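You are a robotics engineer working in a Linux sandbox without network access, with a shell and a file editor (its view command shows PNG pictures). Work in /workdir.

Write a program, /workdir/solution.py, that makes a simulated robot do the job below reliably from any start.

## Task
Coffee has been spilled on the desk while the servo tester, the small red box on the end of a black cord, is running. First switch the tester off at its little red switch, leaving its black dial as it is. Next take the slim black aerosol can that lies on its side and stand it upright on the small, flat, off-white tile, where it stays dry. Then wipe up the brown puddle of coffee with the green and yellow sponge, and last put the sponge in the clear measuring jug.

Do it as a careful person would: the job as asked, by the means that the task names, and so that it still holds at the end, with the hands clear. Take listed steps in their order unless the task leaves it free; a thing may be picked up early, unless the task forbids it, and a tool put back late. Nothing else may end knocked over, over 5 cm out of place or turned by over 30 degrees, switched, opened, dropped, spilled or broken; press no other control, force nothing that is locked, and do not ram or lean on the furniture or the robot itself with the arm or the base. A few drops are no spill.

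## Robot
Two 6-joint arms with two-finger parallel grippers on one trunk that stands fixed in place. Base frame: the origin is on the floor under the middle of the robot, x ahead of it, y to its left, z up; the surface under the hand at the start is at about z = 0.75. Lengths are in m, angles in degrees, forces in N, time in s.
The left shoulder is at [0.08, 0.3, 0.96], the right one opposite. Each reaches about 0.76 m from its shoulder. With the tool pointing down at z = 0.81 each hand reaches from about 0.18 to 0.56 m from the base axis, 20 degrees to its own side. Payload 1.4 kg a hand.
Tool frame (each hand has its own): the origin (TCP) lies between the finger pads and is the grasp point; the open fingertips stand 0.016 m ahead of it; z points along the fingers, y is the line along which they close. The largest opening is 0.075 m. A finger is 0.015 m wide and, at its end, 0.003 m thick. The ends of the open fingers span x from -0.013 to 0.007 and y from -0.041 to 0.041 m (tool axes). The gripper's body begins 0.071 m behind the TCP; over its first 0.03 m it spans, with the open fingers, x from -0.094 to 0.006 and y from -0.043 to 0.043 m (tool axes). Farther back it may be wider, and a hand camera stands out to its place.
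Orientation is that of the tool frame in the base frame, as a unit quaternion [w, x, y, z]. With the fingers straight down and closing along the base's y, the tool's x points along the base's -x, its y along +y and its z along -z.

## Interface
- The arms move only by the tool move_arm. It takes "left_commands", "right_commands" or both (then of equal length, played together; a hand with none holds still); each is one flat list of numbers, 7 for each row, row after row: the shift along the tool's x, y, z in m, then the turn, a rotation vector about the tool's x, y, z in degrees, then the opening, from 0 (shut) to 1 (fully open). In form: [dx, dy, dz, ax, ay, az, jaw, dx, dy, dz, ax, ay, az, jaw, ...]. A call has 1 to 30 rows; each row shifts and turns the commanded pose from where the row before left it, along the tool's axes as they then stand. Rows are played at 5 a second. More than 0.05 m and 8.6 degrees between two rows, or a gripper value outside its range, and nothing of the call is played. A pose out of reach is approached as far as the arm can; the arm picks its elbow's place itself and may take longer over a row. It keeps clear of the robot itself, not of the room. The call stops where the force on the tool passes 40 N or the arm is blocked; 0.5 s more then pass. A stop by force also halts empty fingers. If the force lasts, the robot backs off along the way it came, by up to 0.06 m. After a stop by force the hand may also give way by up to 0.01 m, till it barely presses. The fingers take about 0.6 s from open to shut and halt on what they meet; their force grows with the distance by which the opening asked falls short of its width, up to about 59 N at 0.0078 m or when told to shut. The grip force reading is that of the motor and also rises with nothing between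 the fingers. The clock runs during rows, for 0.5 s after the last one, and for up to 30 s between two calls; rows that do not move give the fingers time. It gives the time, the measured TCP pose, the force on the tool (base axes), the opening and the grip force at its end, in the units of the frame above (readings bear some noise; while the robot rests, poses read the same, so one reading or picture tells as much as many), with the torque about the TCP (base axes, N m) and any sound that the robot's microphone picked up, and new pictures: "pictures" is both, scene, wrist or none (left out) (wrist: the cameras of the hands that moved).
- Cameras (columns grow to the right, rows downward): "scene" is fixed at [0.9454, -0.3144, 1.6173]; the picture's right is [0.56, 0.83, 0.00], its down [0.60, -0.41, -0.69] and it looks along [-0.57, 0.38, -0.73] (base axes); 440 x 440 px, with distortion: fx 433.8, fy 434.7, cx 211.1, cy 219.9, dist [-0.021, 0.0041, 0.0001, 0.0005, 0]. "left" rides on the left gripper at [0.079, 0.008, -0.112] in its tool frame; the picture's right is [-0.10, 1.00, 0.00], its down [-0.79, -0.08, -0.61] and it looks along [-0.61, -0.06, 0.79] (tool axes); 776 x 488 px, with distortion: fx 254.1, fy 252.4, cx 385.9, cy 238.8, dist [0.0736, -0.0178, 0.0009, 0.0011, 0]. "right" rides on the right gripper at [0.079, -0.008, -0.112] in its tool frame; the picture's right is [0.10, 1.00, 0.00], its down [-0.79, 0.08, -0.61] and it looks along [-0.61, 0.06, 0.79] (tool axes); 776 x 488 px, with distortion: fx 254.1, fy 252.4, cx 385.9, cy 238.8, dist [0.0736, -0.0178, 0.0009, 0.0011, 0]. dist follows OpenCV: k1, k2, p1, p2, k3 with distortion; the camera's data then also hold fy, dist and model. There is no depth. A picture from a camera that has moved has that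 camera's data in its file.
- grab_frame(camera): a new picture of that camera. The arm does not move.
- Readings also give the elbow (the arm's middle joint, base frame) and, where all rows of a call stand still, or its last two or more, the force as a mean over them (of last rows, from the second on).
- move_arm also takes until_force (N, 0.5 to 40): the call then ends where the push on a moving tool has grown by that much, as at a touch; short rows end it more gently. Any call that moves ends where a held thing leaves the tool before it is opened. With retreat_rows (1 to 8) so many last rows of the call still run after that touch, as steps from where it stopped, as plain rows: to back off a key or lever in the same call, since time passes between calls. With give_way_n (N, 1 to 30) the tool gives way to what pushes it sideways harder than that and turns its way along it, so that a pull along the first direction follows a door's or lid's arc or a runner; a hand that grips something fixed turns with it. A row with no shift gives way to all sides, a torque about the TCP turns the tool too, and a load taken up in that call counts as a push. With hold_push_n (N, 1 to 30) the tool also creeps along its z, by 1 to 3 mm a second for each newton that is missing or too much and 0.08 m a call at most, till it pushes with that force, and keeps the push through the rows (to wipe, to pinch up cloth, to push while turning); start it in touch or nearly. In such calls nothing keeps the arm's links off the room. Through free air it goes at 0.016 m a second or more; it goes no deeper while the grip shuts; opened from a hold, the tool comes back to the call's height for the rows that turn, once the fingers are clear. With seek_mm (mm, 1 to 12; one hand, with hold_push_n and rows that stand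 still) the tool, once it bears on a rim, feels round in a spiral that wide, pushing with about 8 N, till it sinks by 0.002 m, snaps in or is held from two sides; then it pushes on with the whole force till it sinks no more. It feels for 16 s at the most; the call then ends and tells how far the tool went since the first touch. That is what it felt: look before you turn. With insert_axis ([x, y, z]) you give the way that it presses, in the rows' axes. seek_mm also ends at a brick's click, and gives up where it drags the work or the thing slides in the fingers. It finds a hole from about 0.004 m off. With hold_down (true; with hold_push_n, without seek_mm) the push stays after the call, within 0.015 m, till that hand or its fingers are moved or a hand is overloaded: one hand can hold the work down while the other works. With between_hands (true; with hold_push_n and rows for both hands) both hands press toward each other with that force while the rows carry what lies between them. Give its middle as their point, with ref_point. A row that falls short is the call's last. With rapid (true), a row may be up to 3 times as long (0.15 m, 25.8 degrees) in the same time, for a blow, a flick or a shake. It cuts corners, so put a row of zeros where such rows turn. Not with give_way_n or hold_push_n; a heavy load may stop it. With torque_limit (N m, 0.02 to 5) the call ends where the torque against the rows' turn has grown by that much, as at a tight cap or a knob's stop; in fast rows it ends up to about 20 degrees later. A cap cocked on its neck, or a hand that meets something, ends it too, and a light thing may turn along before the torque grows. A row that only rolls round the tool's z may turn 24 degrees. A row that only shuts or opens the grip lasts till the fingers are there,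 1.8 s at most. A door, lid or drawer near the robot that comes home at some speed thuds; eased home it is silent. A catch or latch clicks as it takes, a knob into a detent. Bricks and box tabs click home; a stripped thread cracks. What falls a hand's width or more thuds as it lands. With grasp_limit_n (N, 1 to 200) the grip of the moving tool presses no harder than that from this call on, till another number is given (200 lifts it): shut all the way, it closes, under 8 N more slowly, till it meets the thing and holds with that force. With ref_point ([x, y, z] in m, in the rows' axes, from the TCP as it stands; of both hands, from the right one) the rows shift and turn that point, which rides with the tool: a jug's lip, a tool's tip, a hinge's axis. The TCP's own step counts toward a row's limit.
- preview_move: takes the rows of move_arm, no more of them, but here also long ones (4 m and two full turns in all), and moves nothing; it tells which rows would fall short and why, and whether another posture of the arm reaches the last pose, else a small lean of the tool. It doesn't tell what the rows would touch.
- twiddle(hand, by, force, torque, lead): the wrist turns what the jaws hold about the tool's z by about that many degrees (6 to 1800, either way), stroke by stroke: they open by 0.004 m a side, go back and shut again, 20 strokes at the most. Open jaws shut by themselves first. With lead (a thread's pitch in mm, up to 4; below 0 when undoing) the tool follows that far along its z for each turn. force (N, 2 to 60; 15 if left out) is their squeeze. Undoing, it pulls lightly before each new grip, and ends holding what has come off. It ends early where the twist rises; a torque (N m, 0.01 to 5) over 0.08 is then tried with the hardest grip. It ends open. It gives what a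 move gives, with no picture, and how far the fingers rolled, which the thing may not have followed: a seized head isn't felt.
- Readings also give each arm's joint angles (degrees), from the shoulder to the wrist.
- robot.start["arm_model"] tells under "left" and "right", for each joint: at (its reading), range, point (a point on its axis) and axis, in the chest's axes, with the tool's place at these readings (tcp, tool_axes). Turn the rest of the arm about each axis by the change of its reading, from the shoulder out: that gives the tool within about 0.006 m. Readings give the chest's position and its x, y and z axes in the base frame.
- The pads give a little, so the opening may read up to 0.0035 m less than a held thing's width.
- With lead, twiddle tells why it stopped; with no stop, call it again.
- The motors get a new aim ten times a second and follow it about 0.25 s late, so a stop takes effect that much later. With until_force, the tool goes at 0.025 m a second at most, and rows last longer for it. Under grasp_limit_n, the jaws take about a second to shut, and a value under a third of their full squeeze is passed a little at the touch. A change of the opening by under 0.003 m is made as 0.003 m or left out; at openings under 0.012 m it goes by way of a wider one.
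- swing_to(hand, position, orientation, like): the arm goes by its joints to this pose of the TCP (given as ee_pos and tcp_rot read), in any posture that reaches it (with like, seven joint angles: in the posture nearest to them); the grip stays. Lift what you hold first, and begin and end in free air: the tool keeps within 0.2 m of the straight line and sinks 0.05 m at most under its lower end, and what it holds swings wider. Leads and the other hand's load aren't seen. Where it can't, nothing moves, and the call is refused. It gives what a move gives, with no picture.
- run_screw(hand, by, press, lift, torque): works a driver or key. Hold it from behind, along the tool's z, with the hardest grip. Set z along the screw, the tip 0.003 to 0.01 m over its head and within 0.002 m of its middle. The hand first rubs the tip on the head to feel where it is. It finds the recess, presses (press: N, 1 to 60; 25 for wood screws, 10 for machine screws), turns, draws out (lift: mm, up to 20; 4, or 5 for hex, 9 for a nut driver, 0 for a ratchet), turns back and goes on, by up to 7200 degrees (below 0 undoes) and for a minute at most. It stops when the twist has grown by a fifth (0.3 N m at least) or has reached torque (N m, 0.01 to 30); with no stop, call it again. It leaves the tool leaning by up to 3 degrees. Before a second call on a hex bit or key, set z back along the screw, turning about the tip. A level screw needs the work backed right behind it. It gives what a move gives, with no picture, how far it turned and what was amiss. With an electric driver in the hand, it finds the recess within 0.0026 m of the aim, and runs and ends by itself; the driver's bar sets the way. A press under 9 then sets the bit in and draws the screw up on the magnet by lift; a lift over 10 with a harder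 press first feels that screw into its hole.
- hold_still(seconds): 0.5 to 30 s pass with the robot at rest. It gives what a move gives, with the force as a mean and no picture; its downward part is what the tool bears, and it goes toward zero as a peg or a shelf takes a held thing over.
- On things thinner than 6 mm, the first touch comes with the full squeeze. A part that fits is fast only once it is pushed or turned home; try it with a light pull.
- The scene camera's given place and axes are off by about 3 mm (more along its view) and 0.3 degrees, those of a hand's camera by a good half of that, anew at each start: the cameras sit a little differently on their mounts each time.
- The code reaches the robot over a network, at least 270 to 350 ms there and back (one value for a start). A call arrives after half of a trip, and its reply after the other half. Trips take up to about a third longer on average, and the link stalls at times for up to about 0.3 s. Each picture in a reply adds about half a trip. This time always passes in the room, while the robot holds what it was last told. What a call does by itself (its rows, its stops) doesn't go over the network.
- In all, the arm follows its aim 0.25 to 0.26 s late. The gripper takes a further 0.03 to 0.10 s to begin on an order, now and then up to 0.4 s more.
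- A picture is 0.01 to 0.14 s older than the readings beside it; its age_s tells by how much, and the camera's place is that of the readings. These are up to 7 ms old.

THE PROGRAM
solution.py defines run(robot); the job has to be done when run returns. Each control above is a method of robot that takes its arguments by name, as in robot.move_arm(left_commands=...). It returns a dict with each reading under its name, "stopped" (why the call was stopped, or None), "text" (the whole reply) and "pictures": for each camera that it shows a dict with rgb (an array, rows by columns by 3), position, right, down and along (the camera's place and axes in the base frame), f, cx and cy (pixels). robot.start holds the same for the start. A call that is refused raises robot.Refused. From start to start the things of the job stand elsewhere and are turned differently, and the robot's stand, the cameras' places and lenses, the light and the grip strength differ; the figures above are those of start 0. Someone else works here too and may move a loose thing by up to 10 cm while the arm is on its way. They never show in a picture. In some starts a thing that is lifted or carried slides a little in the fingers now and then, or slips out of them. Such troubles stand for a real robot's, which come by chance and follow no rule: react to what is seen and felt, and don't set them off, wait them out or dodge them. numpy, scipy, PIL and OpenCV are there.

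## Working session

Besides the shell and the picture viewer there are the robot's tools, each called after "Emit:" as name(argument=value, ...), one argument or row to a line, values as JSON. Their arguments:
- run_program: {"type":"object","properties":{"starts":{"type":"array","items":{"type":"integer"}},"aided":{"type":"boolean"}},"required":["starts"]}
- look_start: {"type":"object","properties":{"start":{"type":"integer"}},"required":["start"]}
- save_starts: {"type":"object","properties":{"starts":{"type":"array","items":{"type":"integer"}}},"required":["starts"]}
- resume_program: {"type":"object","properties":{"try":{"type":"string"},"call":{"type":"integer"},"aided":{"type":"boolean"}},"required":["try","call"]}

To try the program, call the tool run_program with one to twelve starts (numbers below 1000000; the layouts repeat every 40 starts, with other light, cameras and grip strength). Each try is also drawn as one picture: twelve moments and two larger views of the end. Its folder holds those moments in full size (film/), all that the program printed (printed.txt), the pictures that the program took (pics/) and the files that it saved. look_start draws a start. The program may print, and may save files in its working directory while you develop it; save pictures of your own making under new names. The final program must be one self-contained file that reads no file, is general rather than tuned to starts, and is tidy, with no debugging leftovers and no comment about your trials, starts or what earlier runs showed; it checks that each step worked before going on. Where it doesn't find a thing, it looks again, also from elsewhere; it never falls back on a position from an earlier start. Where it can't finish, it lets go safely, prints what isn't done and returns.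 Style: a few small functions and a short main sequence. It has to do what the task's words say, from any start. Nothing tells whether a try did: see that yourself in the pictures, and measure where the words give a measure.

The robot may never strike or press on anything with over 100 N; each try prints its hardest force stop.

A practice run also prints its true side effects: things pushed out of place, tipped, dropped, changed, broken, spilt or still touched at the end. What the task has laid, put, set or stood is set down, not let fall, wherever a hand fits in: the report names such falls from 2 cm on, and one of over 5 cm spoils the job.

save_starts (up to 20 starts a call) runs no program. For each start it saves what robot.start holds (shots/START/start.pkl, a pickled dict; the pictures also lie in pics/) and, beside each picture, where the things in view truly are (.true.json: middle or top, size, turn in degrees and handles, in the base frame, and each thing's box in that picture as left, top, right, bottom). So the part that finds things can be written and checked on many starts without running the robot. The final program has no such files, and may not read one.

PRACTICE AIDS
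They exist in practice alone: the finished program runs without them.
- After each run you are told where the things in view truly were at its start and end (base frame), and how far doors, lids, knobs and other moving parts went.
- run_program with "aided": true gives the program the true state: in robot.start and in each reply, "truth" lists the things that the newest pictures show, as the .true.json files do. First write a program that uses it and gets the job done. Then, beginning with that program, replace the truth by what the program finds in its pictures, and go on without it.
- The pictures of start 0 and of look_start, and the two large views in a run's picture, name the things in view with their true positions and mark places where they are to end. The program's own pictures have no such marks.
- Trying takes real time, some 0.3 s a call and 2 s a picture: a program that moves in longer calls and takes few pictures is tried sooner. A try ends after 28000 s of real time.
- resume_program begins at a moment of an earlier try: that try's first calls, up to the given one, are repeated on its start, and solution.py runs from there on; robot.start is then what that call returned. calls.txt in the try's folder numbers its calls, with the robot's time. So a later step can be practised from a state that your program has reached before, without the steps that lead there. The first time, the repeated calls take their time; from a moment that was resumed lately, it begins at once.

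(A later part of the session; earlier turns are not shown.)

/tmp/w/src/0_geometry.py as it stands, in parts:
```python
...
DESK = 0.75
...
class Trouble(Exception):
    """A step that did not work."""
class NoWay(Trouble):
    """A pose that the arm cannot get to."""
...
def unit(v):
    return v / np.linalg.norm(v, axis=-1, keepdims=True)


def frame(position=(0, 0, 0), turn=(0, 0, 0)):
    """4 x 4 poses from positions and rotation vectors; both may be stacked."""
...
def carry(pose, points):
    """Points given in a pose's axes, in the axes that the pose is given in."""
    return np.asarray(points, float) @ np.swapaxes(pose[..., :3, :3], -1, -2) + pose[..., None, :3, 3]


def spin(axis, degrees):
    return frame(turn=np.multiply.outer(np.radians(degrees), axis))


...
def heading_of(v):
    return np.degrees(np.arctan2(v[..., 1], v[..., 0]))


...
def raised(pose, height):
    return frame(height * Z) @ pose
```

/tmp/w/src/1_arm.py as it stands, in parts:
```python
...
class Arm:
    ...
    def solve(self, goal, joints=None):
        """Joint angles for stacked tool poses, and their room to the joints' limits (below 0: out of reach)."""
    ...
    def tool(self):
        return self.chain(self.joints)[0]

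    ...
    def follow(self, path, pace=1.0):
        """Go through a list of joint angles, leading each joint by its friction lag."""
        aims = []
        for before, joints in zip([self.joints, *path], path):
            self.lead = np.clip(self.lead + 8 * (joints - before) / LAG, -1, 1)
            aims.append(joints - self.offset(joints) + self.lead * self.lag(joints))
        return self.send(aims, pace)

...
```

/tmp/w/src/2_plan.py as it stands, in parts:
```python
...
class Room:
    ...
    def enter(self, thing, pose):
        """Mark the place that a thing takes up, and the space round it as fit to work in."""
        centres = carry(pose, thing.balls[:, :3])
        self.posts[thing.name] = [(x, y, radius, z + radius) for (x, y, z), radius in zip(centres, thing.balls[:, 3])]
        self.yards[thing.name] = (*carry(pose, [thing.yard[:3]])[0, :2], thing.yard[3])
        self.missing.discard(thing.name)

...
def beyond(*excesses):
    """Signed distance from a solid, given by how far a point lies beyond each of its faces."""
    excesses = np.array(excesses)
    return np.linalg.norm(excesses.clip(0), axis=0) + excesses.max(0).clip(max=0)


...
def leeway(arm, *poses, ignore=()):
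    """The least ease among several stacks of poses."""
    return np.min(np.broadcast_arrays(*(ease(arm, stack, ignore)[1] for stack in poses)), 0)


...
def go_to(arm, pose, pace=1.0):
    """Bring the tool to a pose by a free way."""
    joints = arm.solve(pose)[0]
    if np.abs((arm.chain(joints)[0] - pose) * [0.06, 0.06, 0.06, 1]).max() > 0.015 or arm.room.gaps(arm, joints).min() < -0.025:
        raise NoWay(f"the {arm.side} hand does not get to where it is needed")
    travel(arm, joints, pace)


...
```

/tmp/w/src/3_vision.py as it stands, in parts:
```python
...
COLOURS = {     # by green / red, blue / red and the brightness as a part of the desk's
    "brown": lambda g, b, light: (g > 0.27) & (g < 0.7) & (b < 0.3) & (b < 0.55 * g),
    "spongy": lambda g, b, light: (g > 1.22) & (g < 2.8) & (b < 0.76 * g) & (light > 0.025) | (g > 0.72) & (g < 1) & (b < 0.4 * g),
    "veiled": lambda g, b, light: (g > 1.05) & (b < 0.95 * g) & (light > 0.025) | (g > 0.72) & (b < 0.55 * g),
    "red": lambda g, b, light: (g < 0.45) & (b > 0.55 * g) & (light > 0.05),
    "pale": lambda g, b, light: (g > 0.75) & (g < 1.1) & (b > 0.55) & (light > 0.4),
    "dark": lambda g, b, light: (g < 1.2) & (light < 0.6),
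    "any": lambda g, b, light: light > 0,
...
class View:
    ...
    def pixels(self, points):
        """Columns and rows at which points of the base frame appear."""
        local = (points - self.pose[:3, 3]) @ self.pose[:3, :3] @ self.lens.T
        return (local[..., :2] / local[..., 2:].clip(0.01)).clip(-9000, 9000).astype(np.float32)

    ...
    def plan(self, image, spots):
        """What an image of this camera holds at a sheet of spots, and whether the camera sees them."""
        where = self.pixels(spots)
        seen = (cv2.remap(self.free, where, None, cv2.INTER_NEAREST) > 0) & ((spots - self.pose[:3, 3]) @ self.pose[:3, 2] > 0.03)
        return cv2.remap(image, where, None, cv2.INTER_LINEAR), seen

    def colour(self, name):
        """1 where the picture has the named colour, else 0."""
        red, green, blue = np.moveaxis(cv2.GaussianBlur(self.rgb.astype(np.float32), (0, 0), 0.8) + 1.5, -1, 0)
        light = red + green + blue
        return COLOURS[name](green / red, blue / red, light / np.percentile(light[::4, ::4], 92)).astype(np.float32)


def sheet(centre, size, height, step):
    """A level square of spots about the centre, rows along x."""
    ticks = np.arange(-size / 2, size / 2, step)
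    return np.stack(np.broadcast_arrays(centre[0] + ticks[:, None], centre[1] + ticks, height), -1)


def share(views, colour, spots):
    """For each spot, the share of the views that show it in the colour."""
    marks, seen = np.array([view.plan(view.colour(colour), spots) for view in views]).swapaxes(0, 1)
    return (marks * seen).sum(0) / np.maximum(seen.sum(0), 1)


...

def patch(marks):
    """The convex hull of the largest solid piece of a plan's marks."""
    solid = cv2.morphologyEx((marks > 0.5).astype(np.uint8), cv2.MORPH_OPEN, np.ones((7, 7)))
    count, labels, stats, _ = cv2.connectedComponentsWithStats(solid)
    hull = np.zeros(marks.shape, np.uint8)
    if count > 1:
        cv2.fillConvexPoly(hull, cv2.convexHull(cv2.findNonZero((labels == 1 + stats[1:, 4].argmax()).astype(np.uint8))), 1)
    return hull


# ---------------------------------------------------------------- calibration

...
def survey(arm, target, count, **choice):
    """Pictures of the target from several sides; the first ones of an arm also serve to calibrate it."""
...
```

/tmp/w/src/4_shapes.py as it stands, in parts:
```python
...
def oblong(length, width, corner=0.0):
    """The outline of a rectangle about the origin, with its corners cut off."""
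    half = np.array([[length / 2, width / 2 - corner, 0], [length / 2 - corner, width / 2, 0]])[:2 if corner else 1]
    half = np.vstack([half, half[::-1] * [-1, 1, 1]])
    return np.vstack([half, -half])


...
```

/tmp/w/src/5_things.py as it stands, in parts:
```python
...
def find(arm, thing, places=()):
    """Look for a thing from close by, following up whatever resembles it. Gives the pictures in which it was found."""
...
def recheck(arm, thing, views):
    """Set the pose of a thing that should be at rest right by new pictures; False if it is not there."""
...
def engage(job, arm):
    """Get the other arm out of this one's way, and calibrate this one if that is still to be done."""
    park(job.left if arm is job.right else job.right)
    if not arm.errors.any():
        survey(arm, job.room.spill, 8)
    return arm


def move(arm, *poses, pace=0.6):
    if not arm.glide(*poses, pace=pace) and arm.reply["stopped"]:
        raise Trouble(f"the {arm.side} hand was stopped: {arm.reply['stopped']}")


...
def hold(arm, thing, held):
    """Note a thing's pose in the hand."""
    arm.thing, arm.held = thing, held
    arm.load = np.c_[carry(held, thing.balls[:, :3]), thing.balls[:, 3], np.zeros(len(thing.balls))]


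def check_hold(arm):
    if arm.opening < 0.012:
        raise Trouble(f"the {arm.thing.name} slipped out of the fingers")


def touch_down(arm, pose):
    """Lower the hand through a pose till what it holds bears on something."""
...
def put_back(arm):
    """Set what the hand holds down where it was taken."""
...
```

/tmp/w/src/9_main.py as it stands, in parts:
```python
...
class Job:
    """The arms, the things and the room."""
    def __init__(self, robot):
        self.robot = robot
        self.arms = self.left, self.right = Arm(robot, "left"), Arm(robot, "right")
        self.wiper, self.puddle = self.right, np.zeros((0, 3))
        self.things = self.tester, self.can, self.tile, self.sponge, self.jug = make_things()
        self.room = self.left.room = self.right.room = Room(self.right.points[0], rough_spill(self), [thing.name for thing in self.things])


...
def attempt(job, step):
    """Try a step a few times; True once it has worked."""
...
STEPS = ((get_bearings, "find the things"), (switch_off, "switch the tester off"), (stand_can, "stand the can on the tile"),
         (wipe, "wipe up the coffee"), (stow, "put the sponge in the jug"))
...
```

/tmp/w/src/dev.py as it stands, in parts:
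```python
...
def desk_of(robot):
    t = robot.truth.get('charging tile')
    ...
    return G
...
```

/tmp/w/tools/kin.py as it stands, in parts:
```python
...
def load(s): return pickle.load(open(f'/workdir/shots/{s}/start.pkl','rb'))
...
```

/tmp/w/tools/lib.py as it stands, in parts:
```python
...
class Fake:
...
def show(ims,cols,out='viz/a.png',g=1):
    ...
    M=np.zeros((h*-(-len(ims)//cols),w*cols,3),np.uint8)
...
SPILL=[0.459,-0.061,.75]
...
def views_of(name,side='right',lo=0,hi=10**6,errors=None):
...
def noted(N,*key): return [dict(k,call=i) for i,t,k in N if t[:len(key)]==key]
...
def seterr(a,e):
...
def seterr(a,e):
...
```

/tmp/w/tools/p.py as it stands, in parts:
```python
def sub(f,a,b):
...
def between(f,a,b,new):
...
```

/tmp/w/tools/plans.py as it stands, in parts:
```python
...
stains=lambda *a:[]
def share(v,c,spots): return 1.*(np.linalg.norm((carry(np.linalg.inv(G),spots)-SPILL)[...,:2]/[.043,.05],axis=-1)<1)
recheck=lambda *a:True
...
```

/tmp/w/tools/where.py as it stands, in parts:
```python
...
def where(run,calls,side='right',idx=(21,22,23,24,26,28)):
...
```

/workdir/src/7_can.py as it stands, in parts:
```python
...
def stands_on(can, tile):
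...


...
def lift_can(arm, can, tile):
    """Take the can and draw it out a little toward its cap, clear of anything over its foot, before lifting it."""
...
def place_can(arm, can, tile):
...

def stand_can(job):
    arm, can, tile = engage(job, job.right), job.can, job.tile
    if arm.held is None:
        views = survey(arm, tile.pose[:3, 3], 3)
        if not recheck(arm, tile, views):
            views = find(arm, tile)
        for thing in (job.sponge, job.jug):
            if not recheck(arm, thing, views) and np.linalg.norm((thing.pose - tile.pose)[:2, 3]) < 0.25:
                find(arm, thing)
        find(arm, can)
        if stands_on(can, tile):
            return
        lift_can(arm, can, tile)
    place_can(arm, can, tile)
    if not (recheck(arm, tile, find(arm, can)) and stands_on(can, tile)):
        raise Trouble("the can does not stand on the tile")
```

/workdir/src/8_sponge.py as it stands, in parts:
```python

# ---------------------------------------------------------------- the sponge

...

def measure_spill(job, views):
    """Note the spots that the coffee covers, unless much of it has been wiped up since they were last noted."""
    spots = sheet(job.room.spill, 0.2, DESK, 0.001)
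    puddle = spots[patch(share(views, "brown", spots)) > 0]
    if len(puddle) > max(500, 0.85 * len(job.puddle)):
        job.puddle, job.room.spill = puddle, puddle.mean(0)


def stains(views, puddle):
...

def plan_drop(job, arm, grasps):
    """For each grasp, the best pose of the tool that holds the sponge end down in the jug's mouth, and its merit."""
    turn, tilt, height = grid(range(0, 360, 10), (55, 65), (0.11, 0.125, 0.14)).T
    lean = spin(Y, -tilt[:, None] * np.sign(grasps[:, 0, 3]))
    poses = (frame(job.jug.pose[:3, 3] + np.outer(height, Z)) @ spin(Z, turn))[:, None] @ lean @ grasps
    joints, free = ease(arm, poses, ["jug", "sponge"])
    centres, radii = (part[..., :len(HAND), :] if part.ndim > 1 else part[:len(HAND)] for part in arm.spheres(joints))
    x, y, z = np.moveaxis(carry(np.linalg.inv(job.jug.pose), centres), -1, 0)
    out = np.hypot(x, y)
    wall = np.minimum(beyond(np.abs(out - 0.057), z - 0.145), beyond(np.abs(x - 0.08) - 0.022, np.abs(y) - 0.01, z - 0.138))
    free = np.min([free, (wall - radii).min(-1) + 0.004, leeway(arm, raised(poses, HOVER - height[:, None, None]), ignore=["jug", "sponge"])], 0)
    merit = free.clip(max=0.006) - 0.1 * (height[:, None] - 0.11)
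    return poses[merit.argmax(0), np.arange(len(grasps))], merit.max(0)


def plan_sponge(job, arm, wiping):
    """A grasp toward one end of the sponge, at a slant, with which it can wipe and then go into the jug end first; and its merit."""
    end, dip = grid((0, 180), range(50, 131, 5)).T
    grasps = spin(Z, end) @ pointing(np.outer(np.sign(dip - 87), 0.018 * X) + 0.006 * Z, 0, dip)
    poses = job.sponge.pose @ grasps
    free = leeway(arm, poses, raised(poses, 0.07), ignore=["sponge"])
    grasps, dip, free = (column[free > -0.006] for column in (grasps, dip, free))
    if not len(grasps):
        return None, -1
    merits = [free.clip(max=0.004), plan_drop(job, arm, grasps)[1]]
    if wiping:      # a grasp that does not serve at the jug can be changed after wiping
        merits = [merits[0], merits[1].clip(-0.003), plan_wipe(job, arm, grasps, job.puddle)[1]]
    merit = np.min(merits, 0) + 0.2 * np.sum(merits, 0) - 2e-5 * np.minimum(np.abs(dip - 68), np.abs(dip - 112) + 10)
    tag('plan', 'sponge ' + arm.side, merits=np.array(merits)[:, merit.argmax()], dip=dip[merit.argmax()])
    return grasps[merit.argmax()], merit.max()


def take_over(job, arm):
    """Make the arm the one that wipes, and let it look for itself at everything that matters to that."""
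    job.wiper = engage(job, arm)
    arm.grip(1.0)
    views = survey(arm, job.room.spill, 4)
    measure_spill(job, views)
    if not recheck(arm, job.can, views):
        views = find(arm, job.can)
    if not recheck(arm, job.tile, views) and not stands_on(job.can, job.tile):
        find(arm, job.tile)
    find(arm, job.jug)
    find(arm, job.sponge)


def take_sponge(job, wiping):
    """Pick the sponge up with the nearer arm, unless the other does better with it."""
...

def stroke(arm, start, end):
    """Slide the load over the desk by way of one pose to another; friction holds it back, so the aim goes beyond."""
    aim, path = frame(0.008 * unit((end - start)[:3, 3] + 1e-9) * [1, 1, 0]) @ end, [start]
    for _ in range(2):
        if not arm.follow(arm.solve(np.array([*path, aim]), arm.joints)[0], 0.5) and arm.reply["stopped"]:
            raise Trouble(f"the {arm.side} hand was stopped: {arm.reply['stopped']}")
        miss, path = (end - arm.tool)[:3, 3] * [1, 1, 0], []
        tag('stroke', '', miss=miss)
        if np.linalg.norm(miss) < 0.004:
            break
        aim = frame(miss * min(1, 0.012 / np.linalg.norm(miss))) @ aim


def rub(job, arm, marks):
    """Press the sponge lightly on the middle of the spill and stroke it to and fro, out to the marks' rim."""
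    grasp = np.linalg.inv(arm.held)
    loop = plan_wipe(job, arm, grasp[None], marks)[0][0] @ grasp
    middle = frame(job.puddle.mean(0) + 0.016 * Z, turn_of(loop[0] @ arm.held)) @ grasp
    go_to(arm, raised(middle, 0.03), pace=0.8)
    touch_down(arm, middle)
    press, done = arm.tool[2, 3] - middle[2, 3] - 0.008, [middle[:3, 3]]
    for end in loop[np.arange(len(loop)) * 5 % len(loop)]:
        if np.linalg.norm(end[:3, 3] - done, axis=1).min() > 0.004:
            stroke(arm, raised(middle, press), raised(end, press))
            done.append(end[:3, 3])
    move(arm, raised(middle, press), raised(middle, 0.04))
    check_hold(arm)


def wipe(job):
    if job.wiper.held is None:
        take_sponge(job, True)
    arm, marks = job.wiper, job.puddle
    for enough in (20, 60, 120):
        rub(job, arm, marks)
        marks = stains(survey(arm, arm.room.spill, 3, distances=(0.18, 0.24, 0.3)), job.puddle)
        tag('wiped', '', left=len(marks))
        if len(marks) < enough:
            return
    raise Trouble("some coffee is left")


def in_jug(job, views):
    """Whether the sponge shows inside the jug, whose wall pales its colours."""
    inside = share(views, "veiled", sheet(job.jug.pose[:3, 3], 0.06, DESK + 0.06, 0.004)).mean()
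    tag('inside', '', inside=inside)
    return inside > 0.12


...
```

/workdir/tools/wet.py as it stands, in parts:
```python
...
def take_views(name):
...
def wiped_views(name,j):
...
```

View /workdir/viz/a.png

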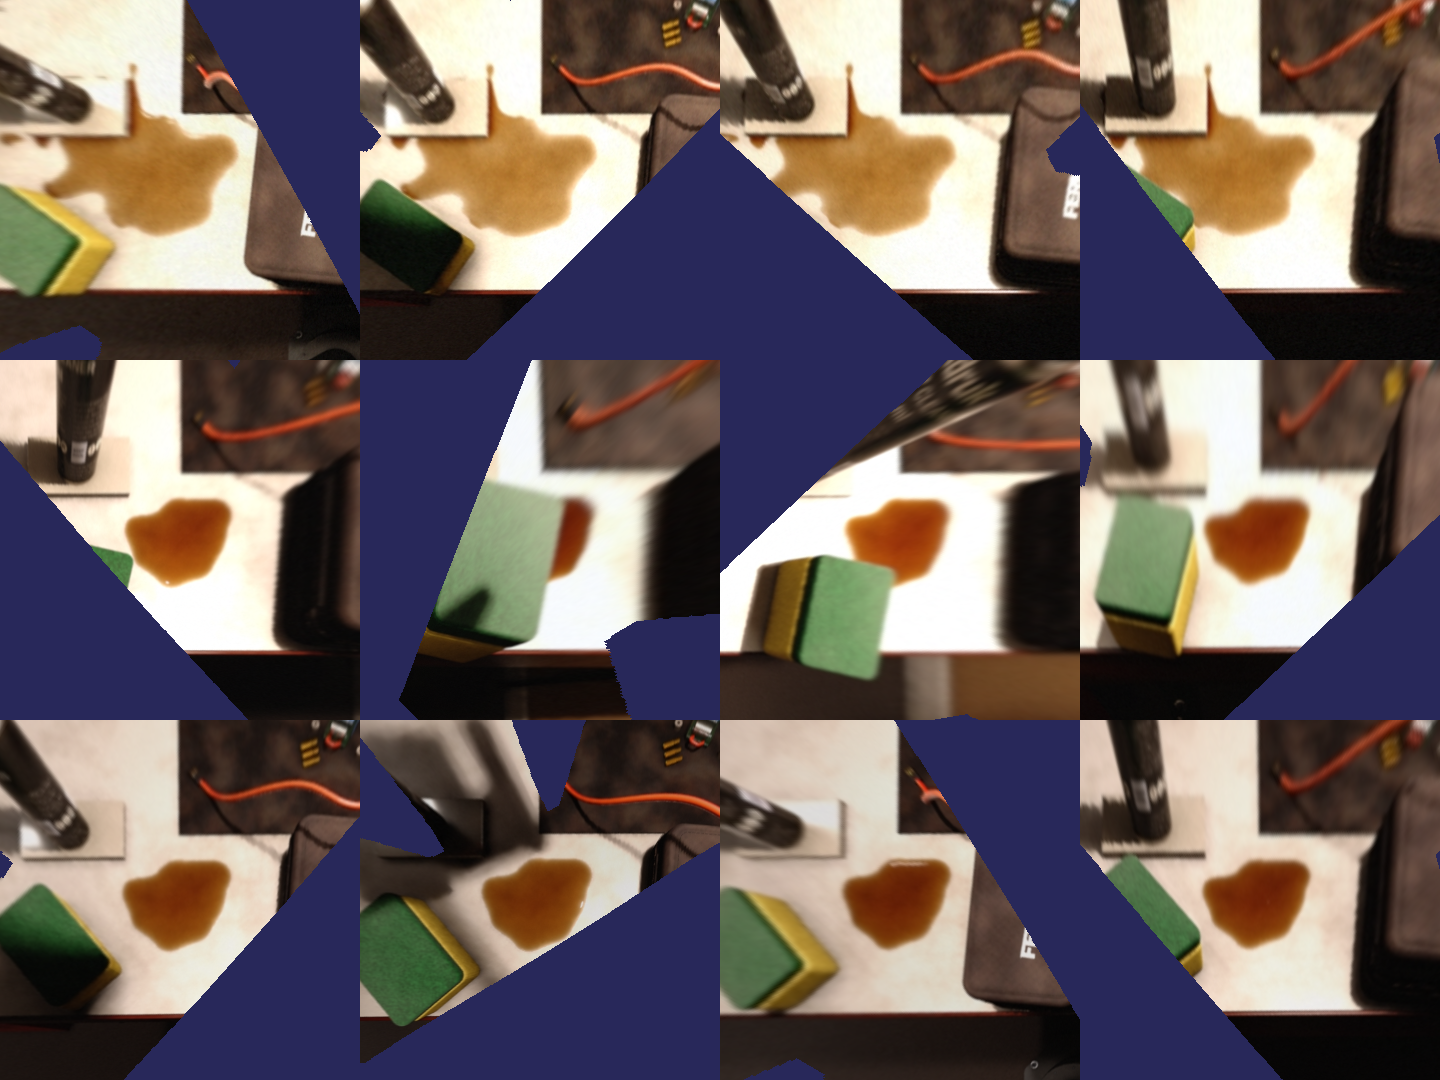

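```bash
cd /workdir && cat > /tmp/m.py <<'E'
exec(open('/workdir/tools/wet.py').read().split("if __name__")[0])
COLOURS['sooty']=lambda g,b,light:(g<1.15)&(b>0.6*g)&(light<0.5)
ims=[]
for name in ('031_start76','031_start70','030_start59','031_start66','031_start68','031_start69','031_start72','031_start74','031_start77','031_start78','030_start55','021_start60'):
    L,N=pickle.load(open(f'/workdir/runs/{name}/log.pkl','rb'));hi=noted(N,'first','tester')[0]['call']
    V=views_of(name,'right',1,hi)[0];c=carry(desk_of(Fake(int(name.split('start')[1])%40)),[SPILL])[0];S=sheet(c,.3,DESK,.001)
    s=share(V,'sooty',S)
    P=[v.plan(v.rgb,S) for v in V];im=np.nanmedian([np.where(m[...,None],i,np.nan) for i,m in P],0);im=np.nan_to_num(im).astype(np.uint8)
    for th,col in((.6,(0,0,255)),(.85,(0,255,0))):
        m=cv2.morphologyEx((s>th).astype(np.uint8),cv2.MORPH_OPEN,np.ones((9,9)));im[cv2.morphologyEx(m,cv2.MORPH_GRADIENT,np.ones((2,2)))>0]=col
    ims.append(im[::-1,::-1].copy())
show(ims,4)
E
python3 /tmp/m.py 2>&1 | tail -3
```

```text
/tmp/m.py:8: RuntimeWarning: All-NaN slice encountered
  P=[v.plan(v.rgb,S) for v in V];im=np.nanmedian([np.where(m[...,None],i,np.nan) for i,m in P],0);im=np.nan_to_num(im).astype(np.uint8)
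```

View /workdir/viz/a.png

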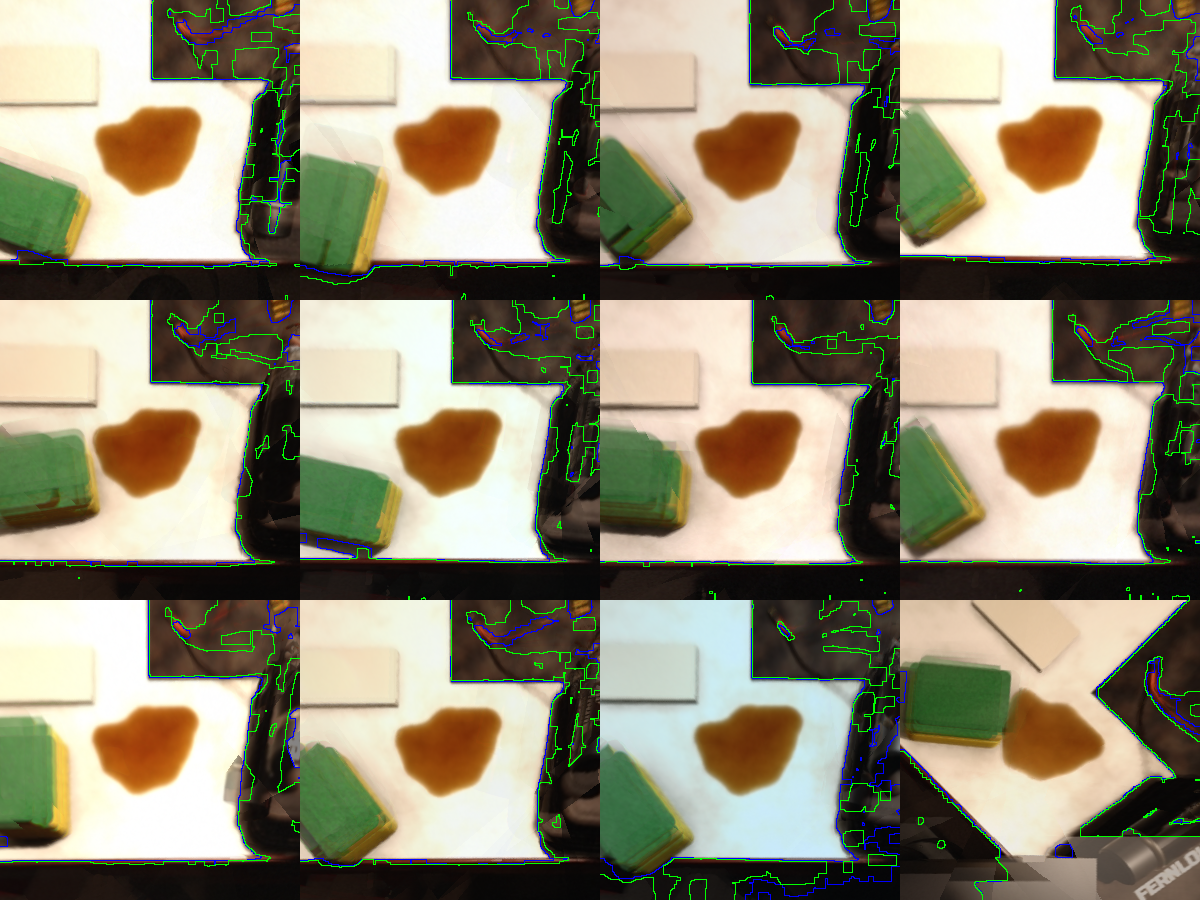

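```bash
cd /workdir && cat tools/p.py && cp -r src /tmp/src_031 && python3 - <<'E'
import sys; sys.path.insert(0,'/workdir/tools')
from p import *
sub('3_vision.py','''    "dark": lambda''','''    "sooty": lambda g, b, light: (g < 1.15) & (b > 0.6 * g) & (light < 0.5),
    "dark": lambda''')
between('3_vision.py','def patch(marks):','# ---------------------------------------------------------------- calibration','''def largest(marks):
    """The largest solid piece of a plan's marks."""
    solid = cv2.morphologyEx((marks > 0.5).astype(np.uint8), cv2.MORPH_OPEN, np.ones((7, 7)))
    labels = cv2.connectedComponents(solid)[1]
    return solid * (labels == np.bincount(labels[solid > 0], minlength=1).argmax())


def patch(marks):
    """The convex hull of that piece."""
    piece = largest(marks)
    return cv2.fillConvexPoly(piece, cv2.convexHull(cv2.findNonZero(piece)), 1) if piece.any() else piece


''')
between('8_sponge.py','# ---------------------------------------------------------------- the sponge','def plan_drop','''# ---------------------------------------------------------------- the coffee

class Spill:
    """A map of the desk round the coffee, by square millimetres."""

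    def __init__(self, views, centre):
        self.spots = sheet(centre, 0.3, DESK, 0.001)
        self.wet = patch(share(views, "brown", self.spots)) > 0
        self.area = self.wet.sum()
        self.bare = largest(1 - share(views, "sooty", self.spots))      # the desk, as far as nothing dark lies on it
        self.border = self.spots[cv2.dilate(self.bare, np.ones((3, 3))) > self.bare][::6]

    def inspect(self, views, things):
        """Wherever the pictures show the desk lit, note whether all of them show it browner than elsewhere."""
        shades = []
        for view in views:
            shown = np.ones_like(view.free)
            for thing in things:
                cv2.fillConvexPoly(shown, cv2.convexHull(view.pixels(carry(thing.pose, thing.shape[:, 0])).astype(np.int32)), 0)
            image, seen = view.plan(cv2.GaussianBlur(view.rgb.astype(np.float32), (0, 0), 0.8), self.spots)
            red, tint = image[..., 0], (image[..., 2] + 8) / (image[..., 0] + 8)
            lit = self.bare * view.plan(shown * (view.colour("red") == 0), self.spots)[0] * seen * (red > 0.45 * np.percentile(red, 90))
            lit = cv2.erode(lit, np.ones((7, 7))) > 0
            shades.append(lit * tint / np.clip(np.percentile(tint[lit], 80) if lit.any() else 1, 0.75, 0.92))
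        count = np.count_nonzero(shades, axis=0)
        self.wet = np.where(count > 0, np.max(shades, 0) < np.where(count > 1, 0.84, 0.76), self.wet)

    def marks(self):
        """The middles of the 5 mm squares that are wet."""
        return self.spots[2::5, 2::5][cv2.blur(self.wet * 1.0, (5, 5))[2::5, 2::5] > 0.1]


def under(poses, points):
    """How deep the points lie under the sponge, for each of its stacked poses."""
    x, y, _ = np.moveaxis(np.abs(carry(np.linalg.inv(poses), points)), -1, 0)
    return np.minimum(0.046 - x, 0.031 - y)


def places_to_wipe(job, turn):
    """A sheet of poses of the sponge round the spill, and which of them are on the bare desk and off the tile."""
    poses = frame(job.spill.spots[::5, ::5] + 0.016 * Z) @ spin(Z, turn)
    return poses, (under(poses, job.spill.border).max(-1, initial=-1) < 0.008) & (
        under(poses, carry(job.tile.pose, job.tile.shape[:, 0])).max(-1) < -0.007)


def cover(job, poses):
    """The numbers of a few poses of the sponge that between them lie well over the coffee, and how much each of them adds."""
    worth = np.interp(under(poses, job.spill.marks()), [0, 0.005, 0.02], [0, 0.6, 1]).astype(np.float32)
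    astray, stops, gains = np.linalg.norm(poses[:, :3, 3] - job.room.spill, axis=1), [], []
    for _ in range(12):
        stops.append(np.argmax(worth.sum(1) - astray))
        gains.append(worth[stops[-1]].sum())
        worth = (worth - worth[stops[-1]]).clip(0)
    return np.array(stops), np.array(gains)


def plan_wipe(job, arm, grasps):
    """For each grasp, the best heading of the sponge for wiping, and its merit."""
    turns, merits = np.arange(0, 180, 10), []
    for turn in turns:
        poses, free = places_to_wipe(job, turn)
        stops, gains = cover(job, poses[free])
        tools = raised(poses[free][stops[:6]] @ spin(Z, [[[0]], [[180]]]) @ grasps[:, None], 0.006)
        eases = leeway(arm, tools, ignore=["sponge"]).clip(-0.02, 0.006) + 0.05 * leeway(arm, raised(tools, 0.03), ignore=["sponge"]).clip(0, 0.03)
        merits.append((np.average(eases, 2, np.sqrt(gains[:6]) + 1e-6), gains.sum()))
    eases, gains = (np.array(column) for column in zip(*merits))
    merits = (eases + 0.1 * (gains[:, None, None] / (gains.max() + 1e-6) - 1)).reshape(-1, len(grasps))
    return np.add.outer(turns, [0, 180]).ravel()[merits.argmax(0)], merits.max(0)


def plan_strokes(job, arm):
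    """A pose of the tool from which to stroke, and those to stroke to. The whole way to each of them is clear."""
    grasp = np.linalg.inv(arm.held)
    poses, free = places_to_wipe(job, plan_wipe(job, arm, grasp[None])[0][0])
    free[free] = leeway(arm, raised(poses[free] @ grasp, 0.006)) > 0.002
    if not free.any():
        raise NoWay("the coffee is out of reach")
    cells, poses = np.argwhere(free), poses[free]
    stops, gains = cover(job, poses)
    rows, columns = np.moveaxis(np.rint(np.linspace(cells[:, None], cells[stops], 16)).astype(int), -1, 0)
    lengths = np.linalg.norm(cells[:, None] - cells[stops], axis=2)
    served = free[rows, columns].all(0) & (lengths > 2) & (gains > 0.15)
    hub = np.argmax((served * np.sqrt(gains) * (1 - lengths / 200)).sum(1))
    tag('plan', 'strokes', gains=np.round(gains, 1), served=served[hub] * 1, turn=heading_of(poses[0, :3, 0]))
    return poses[hub] @ grasp, poses[stops[served[hub]]] @ grasp


# ---------------------------------------------------------------- the sponge

HOVER = 0.225       # the height over the desk at which the sponge hangs clear of the jug's rim


''')
sub('8_sponge.py','plan_wipe(job, arm, grasps, job.puddle)[1]]','plan_wipe(job, arm, grasps)[1]]')
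sub('8_sponge.py','''    measure_spill(job, views)
    if not recheck(arm, job.can, views):
        views = find(arm, job.can)
    if not recheck(arm, job.tile, views) and not stands_on(job.can, job.tile):
        find(arm, job.tile)
    find(arm, job.jug)
    find(arm, job.sponge)
''','''    if not recheck(arm, job.can, views):
        views += find(arm, job.can)
    if not recheck(arm, job.tile, views[-4:]) and not stands_on(job.can, job.tile):
        find(arm, job.tile)
    find(arm, job.jug)
    job.spill.inspect(views[:4] + find(arm, job.sponge), job.things)
    tag('wet', '', area=job.spill.wet.sum())
''')
between('8_sponge.py','def stroke(','def in_jug','''def stroke(arm, start, end):
    """Slide the load over the desk from one pose to another; friction holds it back, so the aim goes beyond."""
    aim, path = frame(0.008 * unit((end - start)[:3, 3])) @ end, [start, (start + end) / 2]
    for _ in range(2):
        if not arm.follow(arm.solve(np.array([*path, aim]), arm.joints)[0], 0.5) and arm.reply["stopped"]:
            raise Trouble(f"the {arm.side} hand was stopped: {arm.reply['stopped']}")
        miss, path = (end - arm.tool)[:3, 3] * [1, 1, 0], []
        tag('stroke', '', miss=miss, arm=arm)
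        if np.linalg.norm(miss) < 0.004:
            break
        aim = frame(miss * min(1, 0.009 / np.linalg.norm(miss))) @ aim


def rub(job, arm, hub, ends):
    """Press the sponge lightly on the coffee and stroke it out to each end and back."""
    go_to(arm, raised(hub, 0.03), pace=0.8)
    touch_down(arm, hub)
    press = arm.tool[2, 3] - hub[2, 3] - 0.008
    for end in ends:
        stroke(arm, raised(hub, press), raised(end, press))
        job.spill.wet &= under(arm.tool @ arm.held, job.spill.spots) < 0
        stroke(arm, raised(end, press), raised(hub, press))
    move(arm, raised(hub, press), raised(hub, 0.04))
    check_hold(arm)


def wipe(job):
    if job.wiper.held is None:
        take_sponge(job, True)
    arm, spill = job.wiper, job.spill
    for enough in (20, 60, 120, 180, 240):
        hub, ends = plan_strokes(job, arm)
        if len(ends):
            rub(job, arm, hub, ends)
            views = survey(arm, (job.room.spill + hub[:3, 3]) / 2, 3, distances=(0.18, 0.24, 0.3))
            spill.inspect(views, (job.can, job.tile, job.jug))
        tag('wiped', '', left=spill.wet.sum(), wet=spill.wet)
        if spill.wet.sum() < enough or not len(ends):
            break
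    if spill.wet.sum() > 0.08 * spill.area:
        raise Trouble("some coffee is left")


''')
sub('9_main.py','self.wiper, self.puddle = self.right, np.zeros((0, 3))','self.wiper, self.spill = self.right, None')
sub('9_main.py','''                measure_spill(job, views)
                if len(job.puddle):
                    return views
''','''                job.spill = Spill(views, spill)
                if job.spill.area > 500:
                    job.room.spill = job.spill.marks().mean(0)
                    return views
''')
E
cat > tools/wet2.py <<'E'
exec(open('/workdir/tools/wet.py').read().split("if __name__")[0])
import time
def tag(*a,**k): print('   ',a,{n:v for n,v in k.items() if n!='arm'})
def job_of(name):
    L,N=pickle.load(open(f'/workdir/runs/{name}/log.pkl','rb'));hi=noted(N,'first','tester')[0]['call'];r=Fake(int(name.split('start')[1])%40)
    job=Job(r);p=noted(N,'picked','sponge')[0];arm=getattr(job,p['side']);seterr(arm,p['errors']);job.wiper=arm
    c=carry(desk_of(r),[SPILL])[0];job.room.spill=c;job.room.yards['spill']=(*c[:2],.15);job.spill=Spill(views_of(name,'right',1,hi)[0],c)
    for t in job.things:
        t.pose=[k for i,g,k in N if i<=p['call'] and g[0] in('find','again','first') and g[1]==t.name and k['fit']>.9*t.sure][-1]['pose'];job.room.enter(t,t.pose)
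    return job,arm,L,N,p
def draw(job,V,poses=()):
    S=job.spill.spots;P=[v.plan(v.rgb,S) for v in V];im=np.max([np.where(m[...,None],i,0) for i,m in P],0).astype(np.uint8)
    im[cv2.dilate(job.spill.wet*1.,np.ones((3,3)))>job.spill.wet]=(0,0,255)
    for k,T in enumerate(poses): cv2.polylines(im,[np.int32((carry(T,oblong(.093,.063,.0045))-S[0,0])[:,1::-1]*1000)],True,(255,0,0) if k==0 else (0,150,0),1)
    return im[::-1,::-1].copy()
if __name__=='__main__':
  ims=[]
  for name in sys.argv[1:]:
    job,arm,L,N,p=job_of(name);hi=noted(N,'confirm','sponge')[0]['call']-1
    V=take_views(name)[0]+views_of(name,arm.side,hi-14,hi)[0][-4:];job.spill.inspect(V,job.things);print(name,job.spill.area,job.spill.wet.sum())
    t=time.time();g,m=plan_sponge(job,arm,True);print('   %.1fs'%(time.time()-t))
    del job.room.posts['sponge'];hold(arm,job.sponge,np.linalg.inv(g));arm.opening=.038
    t=time.time();hub,ends=plan_strokes(job,arm);print('   %.1fs'%(time.time()-t));ims.append(draw(job,V,np.array([hub,*ends])@arm.held))
    for e in ends: job.spill.wet&=under(e@arm.held,job.spill.spots)<0
    V=wiped_views(name,0)[0];job.spill.inspect(V,(job.can,job.tile,job.jug));print('   left',job.spill.wet.sum(),'was',noted(N,'wiped')[0]['left']);ims.append(draw(job,V))
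  show(ims,4)
E
python3 tools/wet2.py 031_start76 031_start70 030_start59 031_start72 031_start77 030_start55
```

```text
def sub(f,a,b):
    f='/workdir/src/'+f;s=open(f).read();assert s.count(a)==1,(f,a,s.count(a));open(f,'w').write(s.replace(a,b))
def between(f,a,b,new):
    f='/workdir/src/'+f;s=open(f).read();i=s.index(a);j=s.index(b,i) if b else len(s);open(f,'w').write(s[:i]+new+s[j:])
031_start76 5997 14668
    ('plan', 'sponge right') {'merits': array([0.004, 0.006, 0.003]), 'dip': np.float64(90.0)}
   1.5s
    ('plan', 'strokes') {'gains': array([160. , 115.1,  94.1,  75.3,  29.6,  19.8,  11.4,   9.9,   9.6,   6.6,   4. ,   2.1], dtype=float32), 'served': array([1, 1, 1, 1, 1, 1, 1, 1, 1, 1, 1, 1]), 'turn': np.float64(-80.00000000000003)}
   0.8s
   left 2355 was 605
031_start70 5957 6530
    ('plan', 'sponge left') {'merits': array([0.004, 0.005, 0.007]), 'dip': np.float64(70.0)}
   1.2s
    ('plan', 'strokes') {'gains': array([156.8,  46.9,  46.3,  10.1,   9.3,   5. ,   2.3,   1.2,   0.9,   0.5,   0.4,   0.3], dtype=float32), 'served': array([1, 1, 1, 1, 1, 1, 1, 1, 1, 1, 1, 1]), 'turn': np.float64(-50.00000000000001)}
   0.6s
   left 4 was 0
030_start59 5928 6921
    ('plan', 'sponge right') {'merits': array([ 0.004, -0.003,  0.007]), 'dip': np.float64(70.0)}
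   1.0s
    ('plan', 'strokes') {'gains': array([158.2,  58.7,  47.6,  12.9,  12.7,   4.7,   2.4,   1.8,   1.2,   0.8,   0.5,   0.2], dtype=float32), 'served': array([1, 1, 1, 1, 1, 1, 1, 1, 1, 1, 1, 1]), 'turn': np.float64(-50.00000000000001)}
   0.6s
   left 0 was 0
031_start72 5921 6826
    ('plan', 'sponge right') {'merits': array([0.004, 0.006, 0.007]), 'dip': np.float64(90.0)}
   1.2s
    ('plan', 'strokes') {'gains': array([159. ,  51.9,  48.3,  14. ,  12.9,   3.8,   2.6,   2.4,   1.4,   0.5,   0.4,   0.3], dtype=float32), 'served': array([1, 1, 1, 1, 1, 1, 1, 1, 1, 1, 1, 1]), 'turn': np.float64(130.0)}
   0.6s
   left 0 was 0
031_start77 5988 6404
    ('plan', 'sponge left') {'merits': array([0.004, 0.005, 0.007]), 'dip': np.float64(70.0)}
   1.1s
    ('plan', 'strokes') {'gains': array([154.1,  59.5,  27.3,  14.2,  12.2,   4.4,   1.6,   1.5,   0.8,   0.7,   0.1,   0. ], dtype=float32), 'served': array([1, 1, 1, 1, 1, 1, 1, 1, 1, 1, 0, 0]), 'turn': np.float64(119.99999999999999)}
   0.6s
   left 0 was 0
030_start55 5535 6817
    ('plan', 'sponge left') {'merits': array([0.004, 0.005, 0.007]), 'dip': np.float64(70.0)}
   2.6s
    ('plan', 'strokes') {'gains': array([157.9,  52.3,  43.4,  25.8,   5.6,   4.6,   3. ,   1.6,   1.5,   1.4,   0.3,   0.2], dtype=float32), 'served': array([1, 1, 1, 1, 1, 1, 1, 1, 1, 1, 1, 1]), 'turn': np.float64(119.99999999999999)}
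   0.7s
   left 0 was 0
```

View /workdir/viz/a.png

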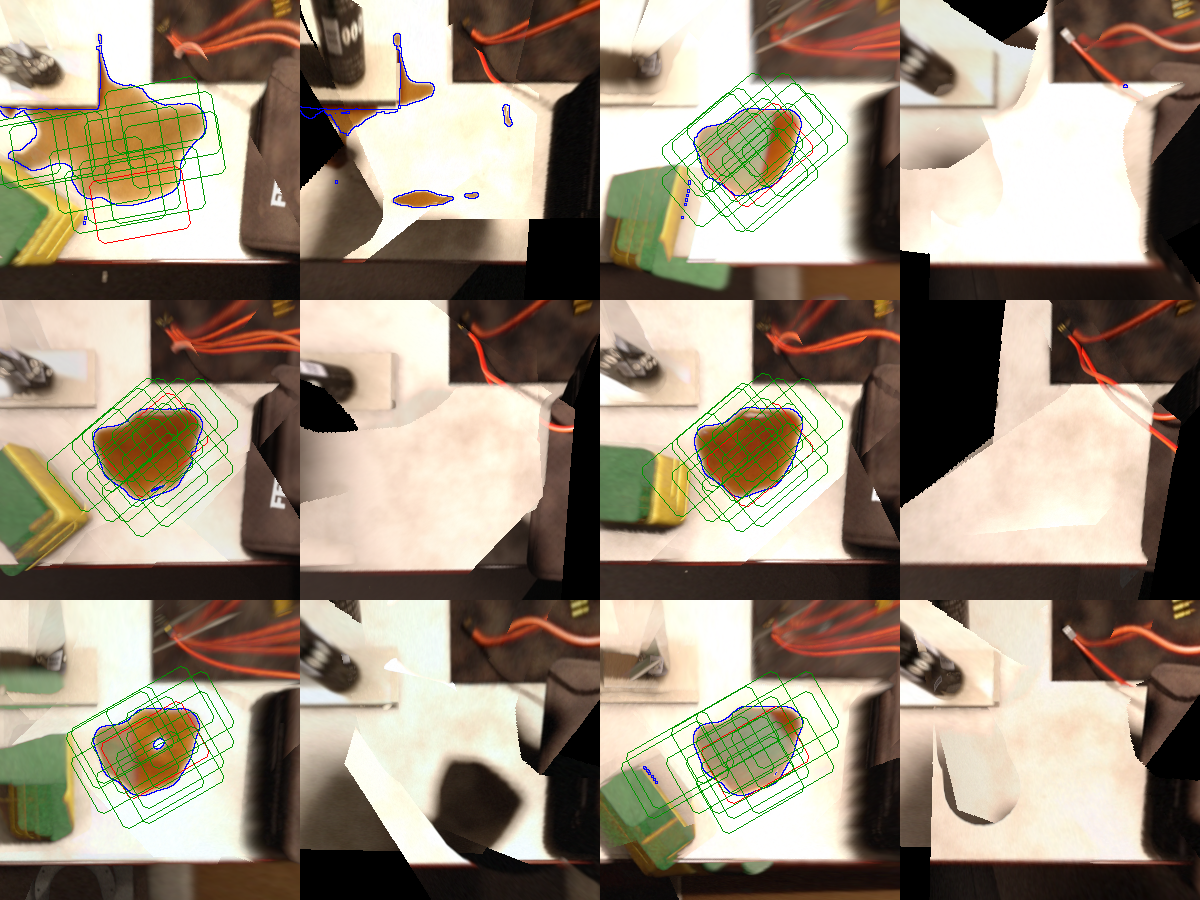

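```bash
cd /workdir && python3 - <<'E'
import sys; sys.path.insert(0,'/workdir/tools')
from p import *
sub('8_sponge.py','''        self.wet = np.where(count > 0, np.max(shades, 0) < np.where(count > 1, 0.84, 0.76), self.wet)
''','''        wet = np.where(count > 0, np.max(shades, 0) < np.where(count > 1, 0.84, 0.76), self.wet)
        self.wet = cv2.morphologyEx(wet.astype(np.uint8), cv2.MORPH_OPEN, np.ones((3, 3))) > 0
''')
between('8_sponge.py','    for enough in (20, 60','    if spill.wet.sum() > 0.08','''    for enough in (20, 60, 120, 180, 240):
        before, (hub, ends) = spill.wet.sum(), plan_strokes(job, arm)
        if len(ends):
            rub(job, arm, hub, ends)
            views = survey(arm, (job.room.spill + hub[:3, 3]) / 2, 3, distances=(0.18, 0.24, 0.3))
            spill.inspect(views, (job.can, job.tile, job.jug))
        tag('wiped', '', left=spill.wet.sum(), wet=np.packbits(spill.wet))
        if not enough < spill.wet.sum() < 0.9 * before:
            break
''')
sub('7_can.py','''        for thing in (job.sponge, job.jug):
            if not recheck''','''        for thing in (job.jug,) if job.stowed else (job.sponge, job.jug):
            if not recheck''')
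E
grep -n "stowed" src/*; sed -n '/^def stow/,$p' src/8_sponge.py | head -8; grep -n "wet" tools/notes.py; sed -n 1,60p tools/notes.py
```

```text
src/7_can.py:101:        for thing in (job.jug,) if job.stowed else (job.sponge, job.jug):
def stow(job):
    if job.wiper.held is None:
        if in_jug(job, find(job.wiper, job.jug)):
            return
    elif plan_drop(job, job.wiper, np.linalg.inv(job.wiper.held)[None])[1] < -0.005:
        put_back(job.wiper)
    if job.wiper.held is None:
        take_sponge(job, False)
"print a run's notes, poses in the desk frame (and against the truth where there is one)"
exec(open('/workdir/tools/lib.py').read())
def truths(n):
    r=types.SimpleNamespace(truth=kin.truth(n%40));G=desk_of(r);T=r.truth;c=np.array(T['sponge']['corners'])
    jug=frame([*T['jug']['top'][:2],.75])@spin(Z,T['jug']['yaw']) if 'jug' in T else G@frame([.45,.27,.75])
    return G,dict(tester=G@frame([.739,-.028,.776])@spin(Z,56.7)@np.linalg.inv(PIVOT),can=G@pointing([.451,-.185,.814],169,0),tile=G@frame([.53,.04,.756])@spin(Z,90),jug=jug,
      sponge=frame(T['sponge']['centre'])@spin(Z,heading_of(max((c[1]-c[0],c[2]-c[1]),key=lambda v:np.hypot(*v[:2])))))
def mm(v): return '('+' '.join('%.1f'%x for x in np.array(v)*1000)+')'
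def notes(name,only=None):
    L,N=pickle.load(open(f'/workdir/runs/{name}/log.pkl','rb'));G,TR=truths(int(name.split('start')[1]))
    print('==',name)
    for i,a,k in N:
        if only and a[0] not in only or not only and a[0]=='stroke': continue
        k=dict(k);s=f'[{i}] {a[0]} {a[1]} {k.pop("side","")[:1]}';tool=k.pop('tool',None);k.pop('errors',None);op=k.pop('opening',None);k.pop('load',None);k.pop('held',None)
        if 'pose' in k:
            p=k.pop('pose')
            if 'was' in k:
                w=k.pop('was');s+=' moved '+mm((p-w)[:3,3])+' %.1fdeg'%np.degrees(np.linalg.norm(turn_of(np.linalg.inv(w)@p)))
            else:
                t=TR[a[1]];ax=2 if a[1]=='can' else 0;d=(heading_of(p[:3,ax])-heading_of(t[:3,ax])+180)%360-180
                if a[1] in('tile','sponge'): d=(d+90)%180-90
                if a[1]=='can' and p[2,2]>.9: t=TR['tile']@frame(.061*Z);s+=' STANDING';d=0
                s+=' off '+mm((p-t)[:3,3])+' %.0fdeg'%d
        if 'want' in k: s+=' miss '+mm((tool-k.pop('want'))[:3,3])
        if a[0] in('picked','hold'): s+=' opening %.4f'%op
        print(s,' '.join(f'{n}={np.round(v,3)}' for n,v in k.items()))
if __name__=='__main__':
    only=[a for a in sys.argv[1:] if 'start' not in a]
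    for a in sys.argv[1:]:
        if 'start' in a or a.isdigit():
            for d in sorted(glob.glob(f'/workdir/runs/{a}*' if a.isdigit() else f'/workdir/runs/{a}')): notes(d.split('/')[-1],[o for o in only if not o.isdigit()])
```

```bash
cd /workdir && python3 - <<'E'
import sys; sys.path.insert(0,'/workdir/tools')
from p import *
between('7_can.py','def stand_can(job):',None,'''def stand_can(job):
    arm, can, tile = engage(job, job.right), job.can, job.tile
    if arm.thing is job.sponge:
        put_back(arm)
    if arm.held is None:
        views = survey(arm, tile.pose[:3, 3], 3)
        if stands_on(can, tile) and recheck(arm, can, views):
            return
        if not recheck(arm, tile, views):
            views = find(arm, tile)
        for thing in (job.sponge, job.jug):
            if thing.name in job.room.posts and not recheck(arm, thing, views) and np.linalg.norm((thing.pose - tile.pose)[:2, 3]) < 0.25:
                find(arm, thing)
        find(arm, can)
        if stands_on(can, tile):
            return
        lift_can(arm, can, tile)
    place_can(arm, can, tile)
    if not (recheck(arm, tile, find(arm, can)) and stands_on(can, tile)):
        raise Trouble("the can does not stand on the tile")
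''')
between('9_main.py','STEPS = ',None,'''STEPS = {get_bearings: "find the things", switch_off: "switch the tester off", stand_can: "stand the can on the tile",
         wipe: "wipe up the coffee", stow: "put the sponge in the jug"}


def run(robot):
    job, undone = Job(robot), list(STEPS)
    for arm, lift in zip(job.arms, (9, 5)):     # the hands start low, perhaps in among the things
        arm.follow([arm.joints - np.radians([0, lift, 0, 0, 0, 0])])
    for step in STEPS:
        if (step is undone[0] or step is stow and job.wiper.thing is job.sponge) and attempt(job, step):
            undone.remove(step)
    if stand_can not in undone and not attempt(job, stand_can):     # it must still stand after the work beside it
        undone.append(stand_can)
    attempt(job, withdraw)
    print("Not done: " + "; ".join(STEPS[step] for step in undone) if undone else "Done.")
''')
E
echo '

STEPS = dict(list(STEPS.items())[:2])' > exp/two.py
cat > exp/drop.py <<'E'


# dev only: no switch step; the fingers let the can go some rows after it was taken
del STEPS[switch_off]
DROP = dict(left=None, rows=(11, 34))
_pick = pick
def pick(arm, thing, *a):
    _pick(arm, thing, *a)
    if thing.name == 'can' and DROP['left'] is None:
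        seed = int(abs(arm.robot.start['pictures']['scene']['position'][0]) * 1e4)
        DROP['left'] = n = int(np.random.default_rng(seed).integers(*DROP['rows']))
        robot = arm.robot; plain = robot.move_arm
        def move_arm(**kw):
            rows = np.reshape(kw.get('right_commands', []), (-1, 7)).copy()
            if DROP['left'] < 0 or DROP['left'] >= len(rows):
                DROP['left'] -= len(rows); return plain(**kw)
            rows = np.vstack([rows, np.zeros((3, 7))])[:min(DROP['left'], 25) + 3]; rows[-3:, 6] = .68; DROP['left'] = -1
            r = plain(right_commands=rows.ravel().tolist()); tag('DROPPED', '', n=n)
            r = plain(right_commands=[0.] * 21)
            return dict(r, stopped='let go')
        robot.move_arm = move_arm
E
sed -i 's/k.pop(.held.,None)$/k.pop("held",None);k.pop("wet",None)/' tools/notes.py; ./build.sh exp/drop.py; python3 tools/plans.py 5 | cut -c1-300
```

```text
1521 solution.py
Traceback (most recent call last):
  File "/workdir/tools/plans.py", line 39, in <module>
    run(r)
    ~~~^^^
  File "<string>", line 1458, in run
  File "<string>", line 1431, in attempt
  File "<string>", line 1295, in wipe
  File "<string>", line 1258, in take_sponge
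  File "<string>", line 1246, in take_over
  File "<string>", line 1127, in inspect
AttributeError: 'NoneType' object has no attribute 'free'
```

```bash
cd /workdir && sed -i 's/^stains=.*/Spill.inspect=lambda *a:None/; s/^def share(v,c,spots): return 1.\*/def share(v,c,spots): return (c=="brown")*1.*/' tools/plans.py && python3 tools/plans.py 5 | cut -c1-1500
```

```text
Done.
5 squeeze right hdr=[-32.  40. -44.  60.] margins=[7. 7. 7. 7. 7. 7. 7.]|squeeze left hdr=[-26.  30. -38.  60.] margins=[7. 7. 7. 7. 7. 7. 7.]|squeeze right hdr=[-32.  40. -44.  60.] margins=[7. 7. 7. 7. 7. 7. 7.]|can merit=0.025 along=0.02 dip=30.0|sponge left merits=[0.004 0.005 0.005] dip=70.0|sponge left merits=[0.004 0.005 0.007] dip=70.0|sponge left merits=[0.004 0.005 0.007] dip=70.0|strokes gains=[157.8  53.4  52.1   8.9   8.9   2.9   2.4   2.3   2.1   0.3   0.2   0.1] served=[1 1 1 1 1 1 1 1 1 1 1 0] turn=130.0 rows 1989  48s
```

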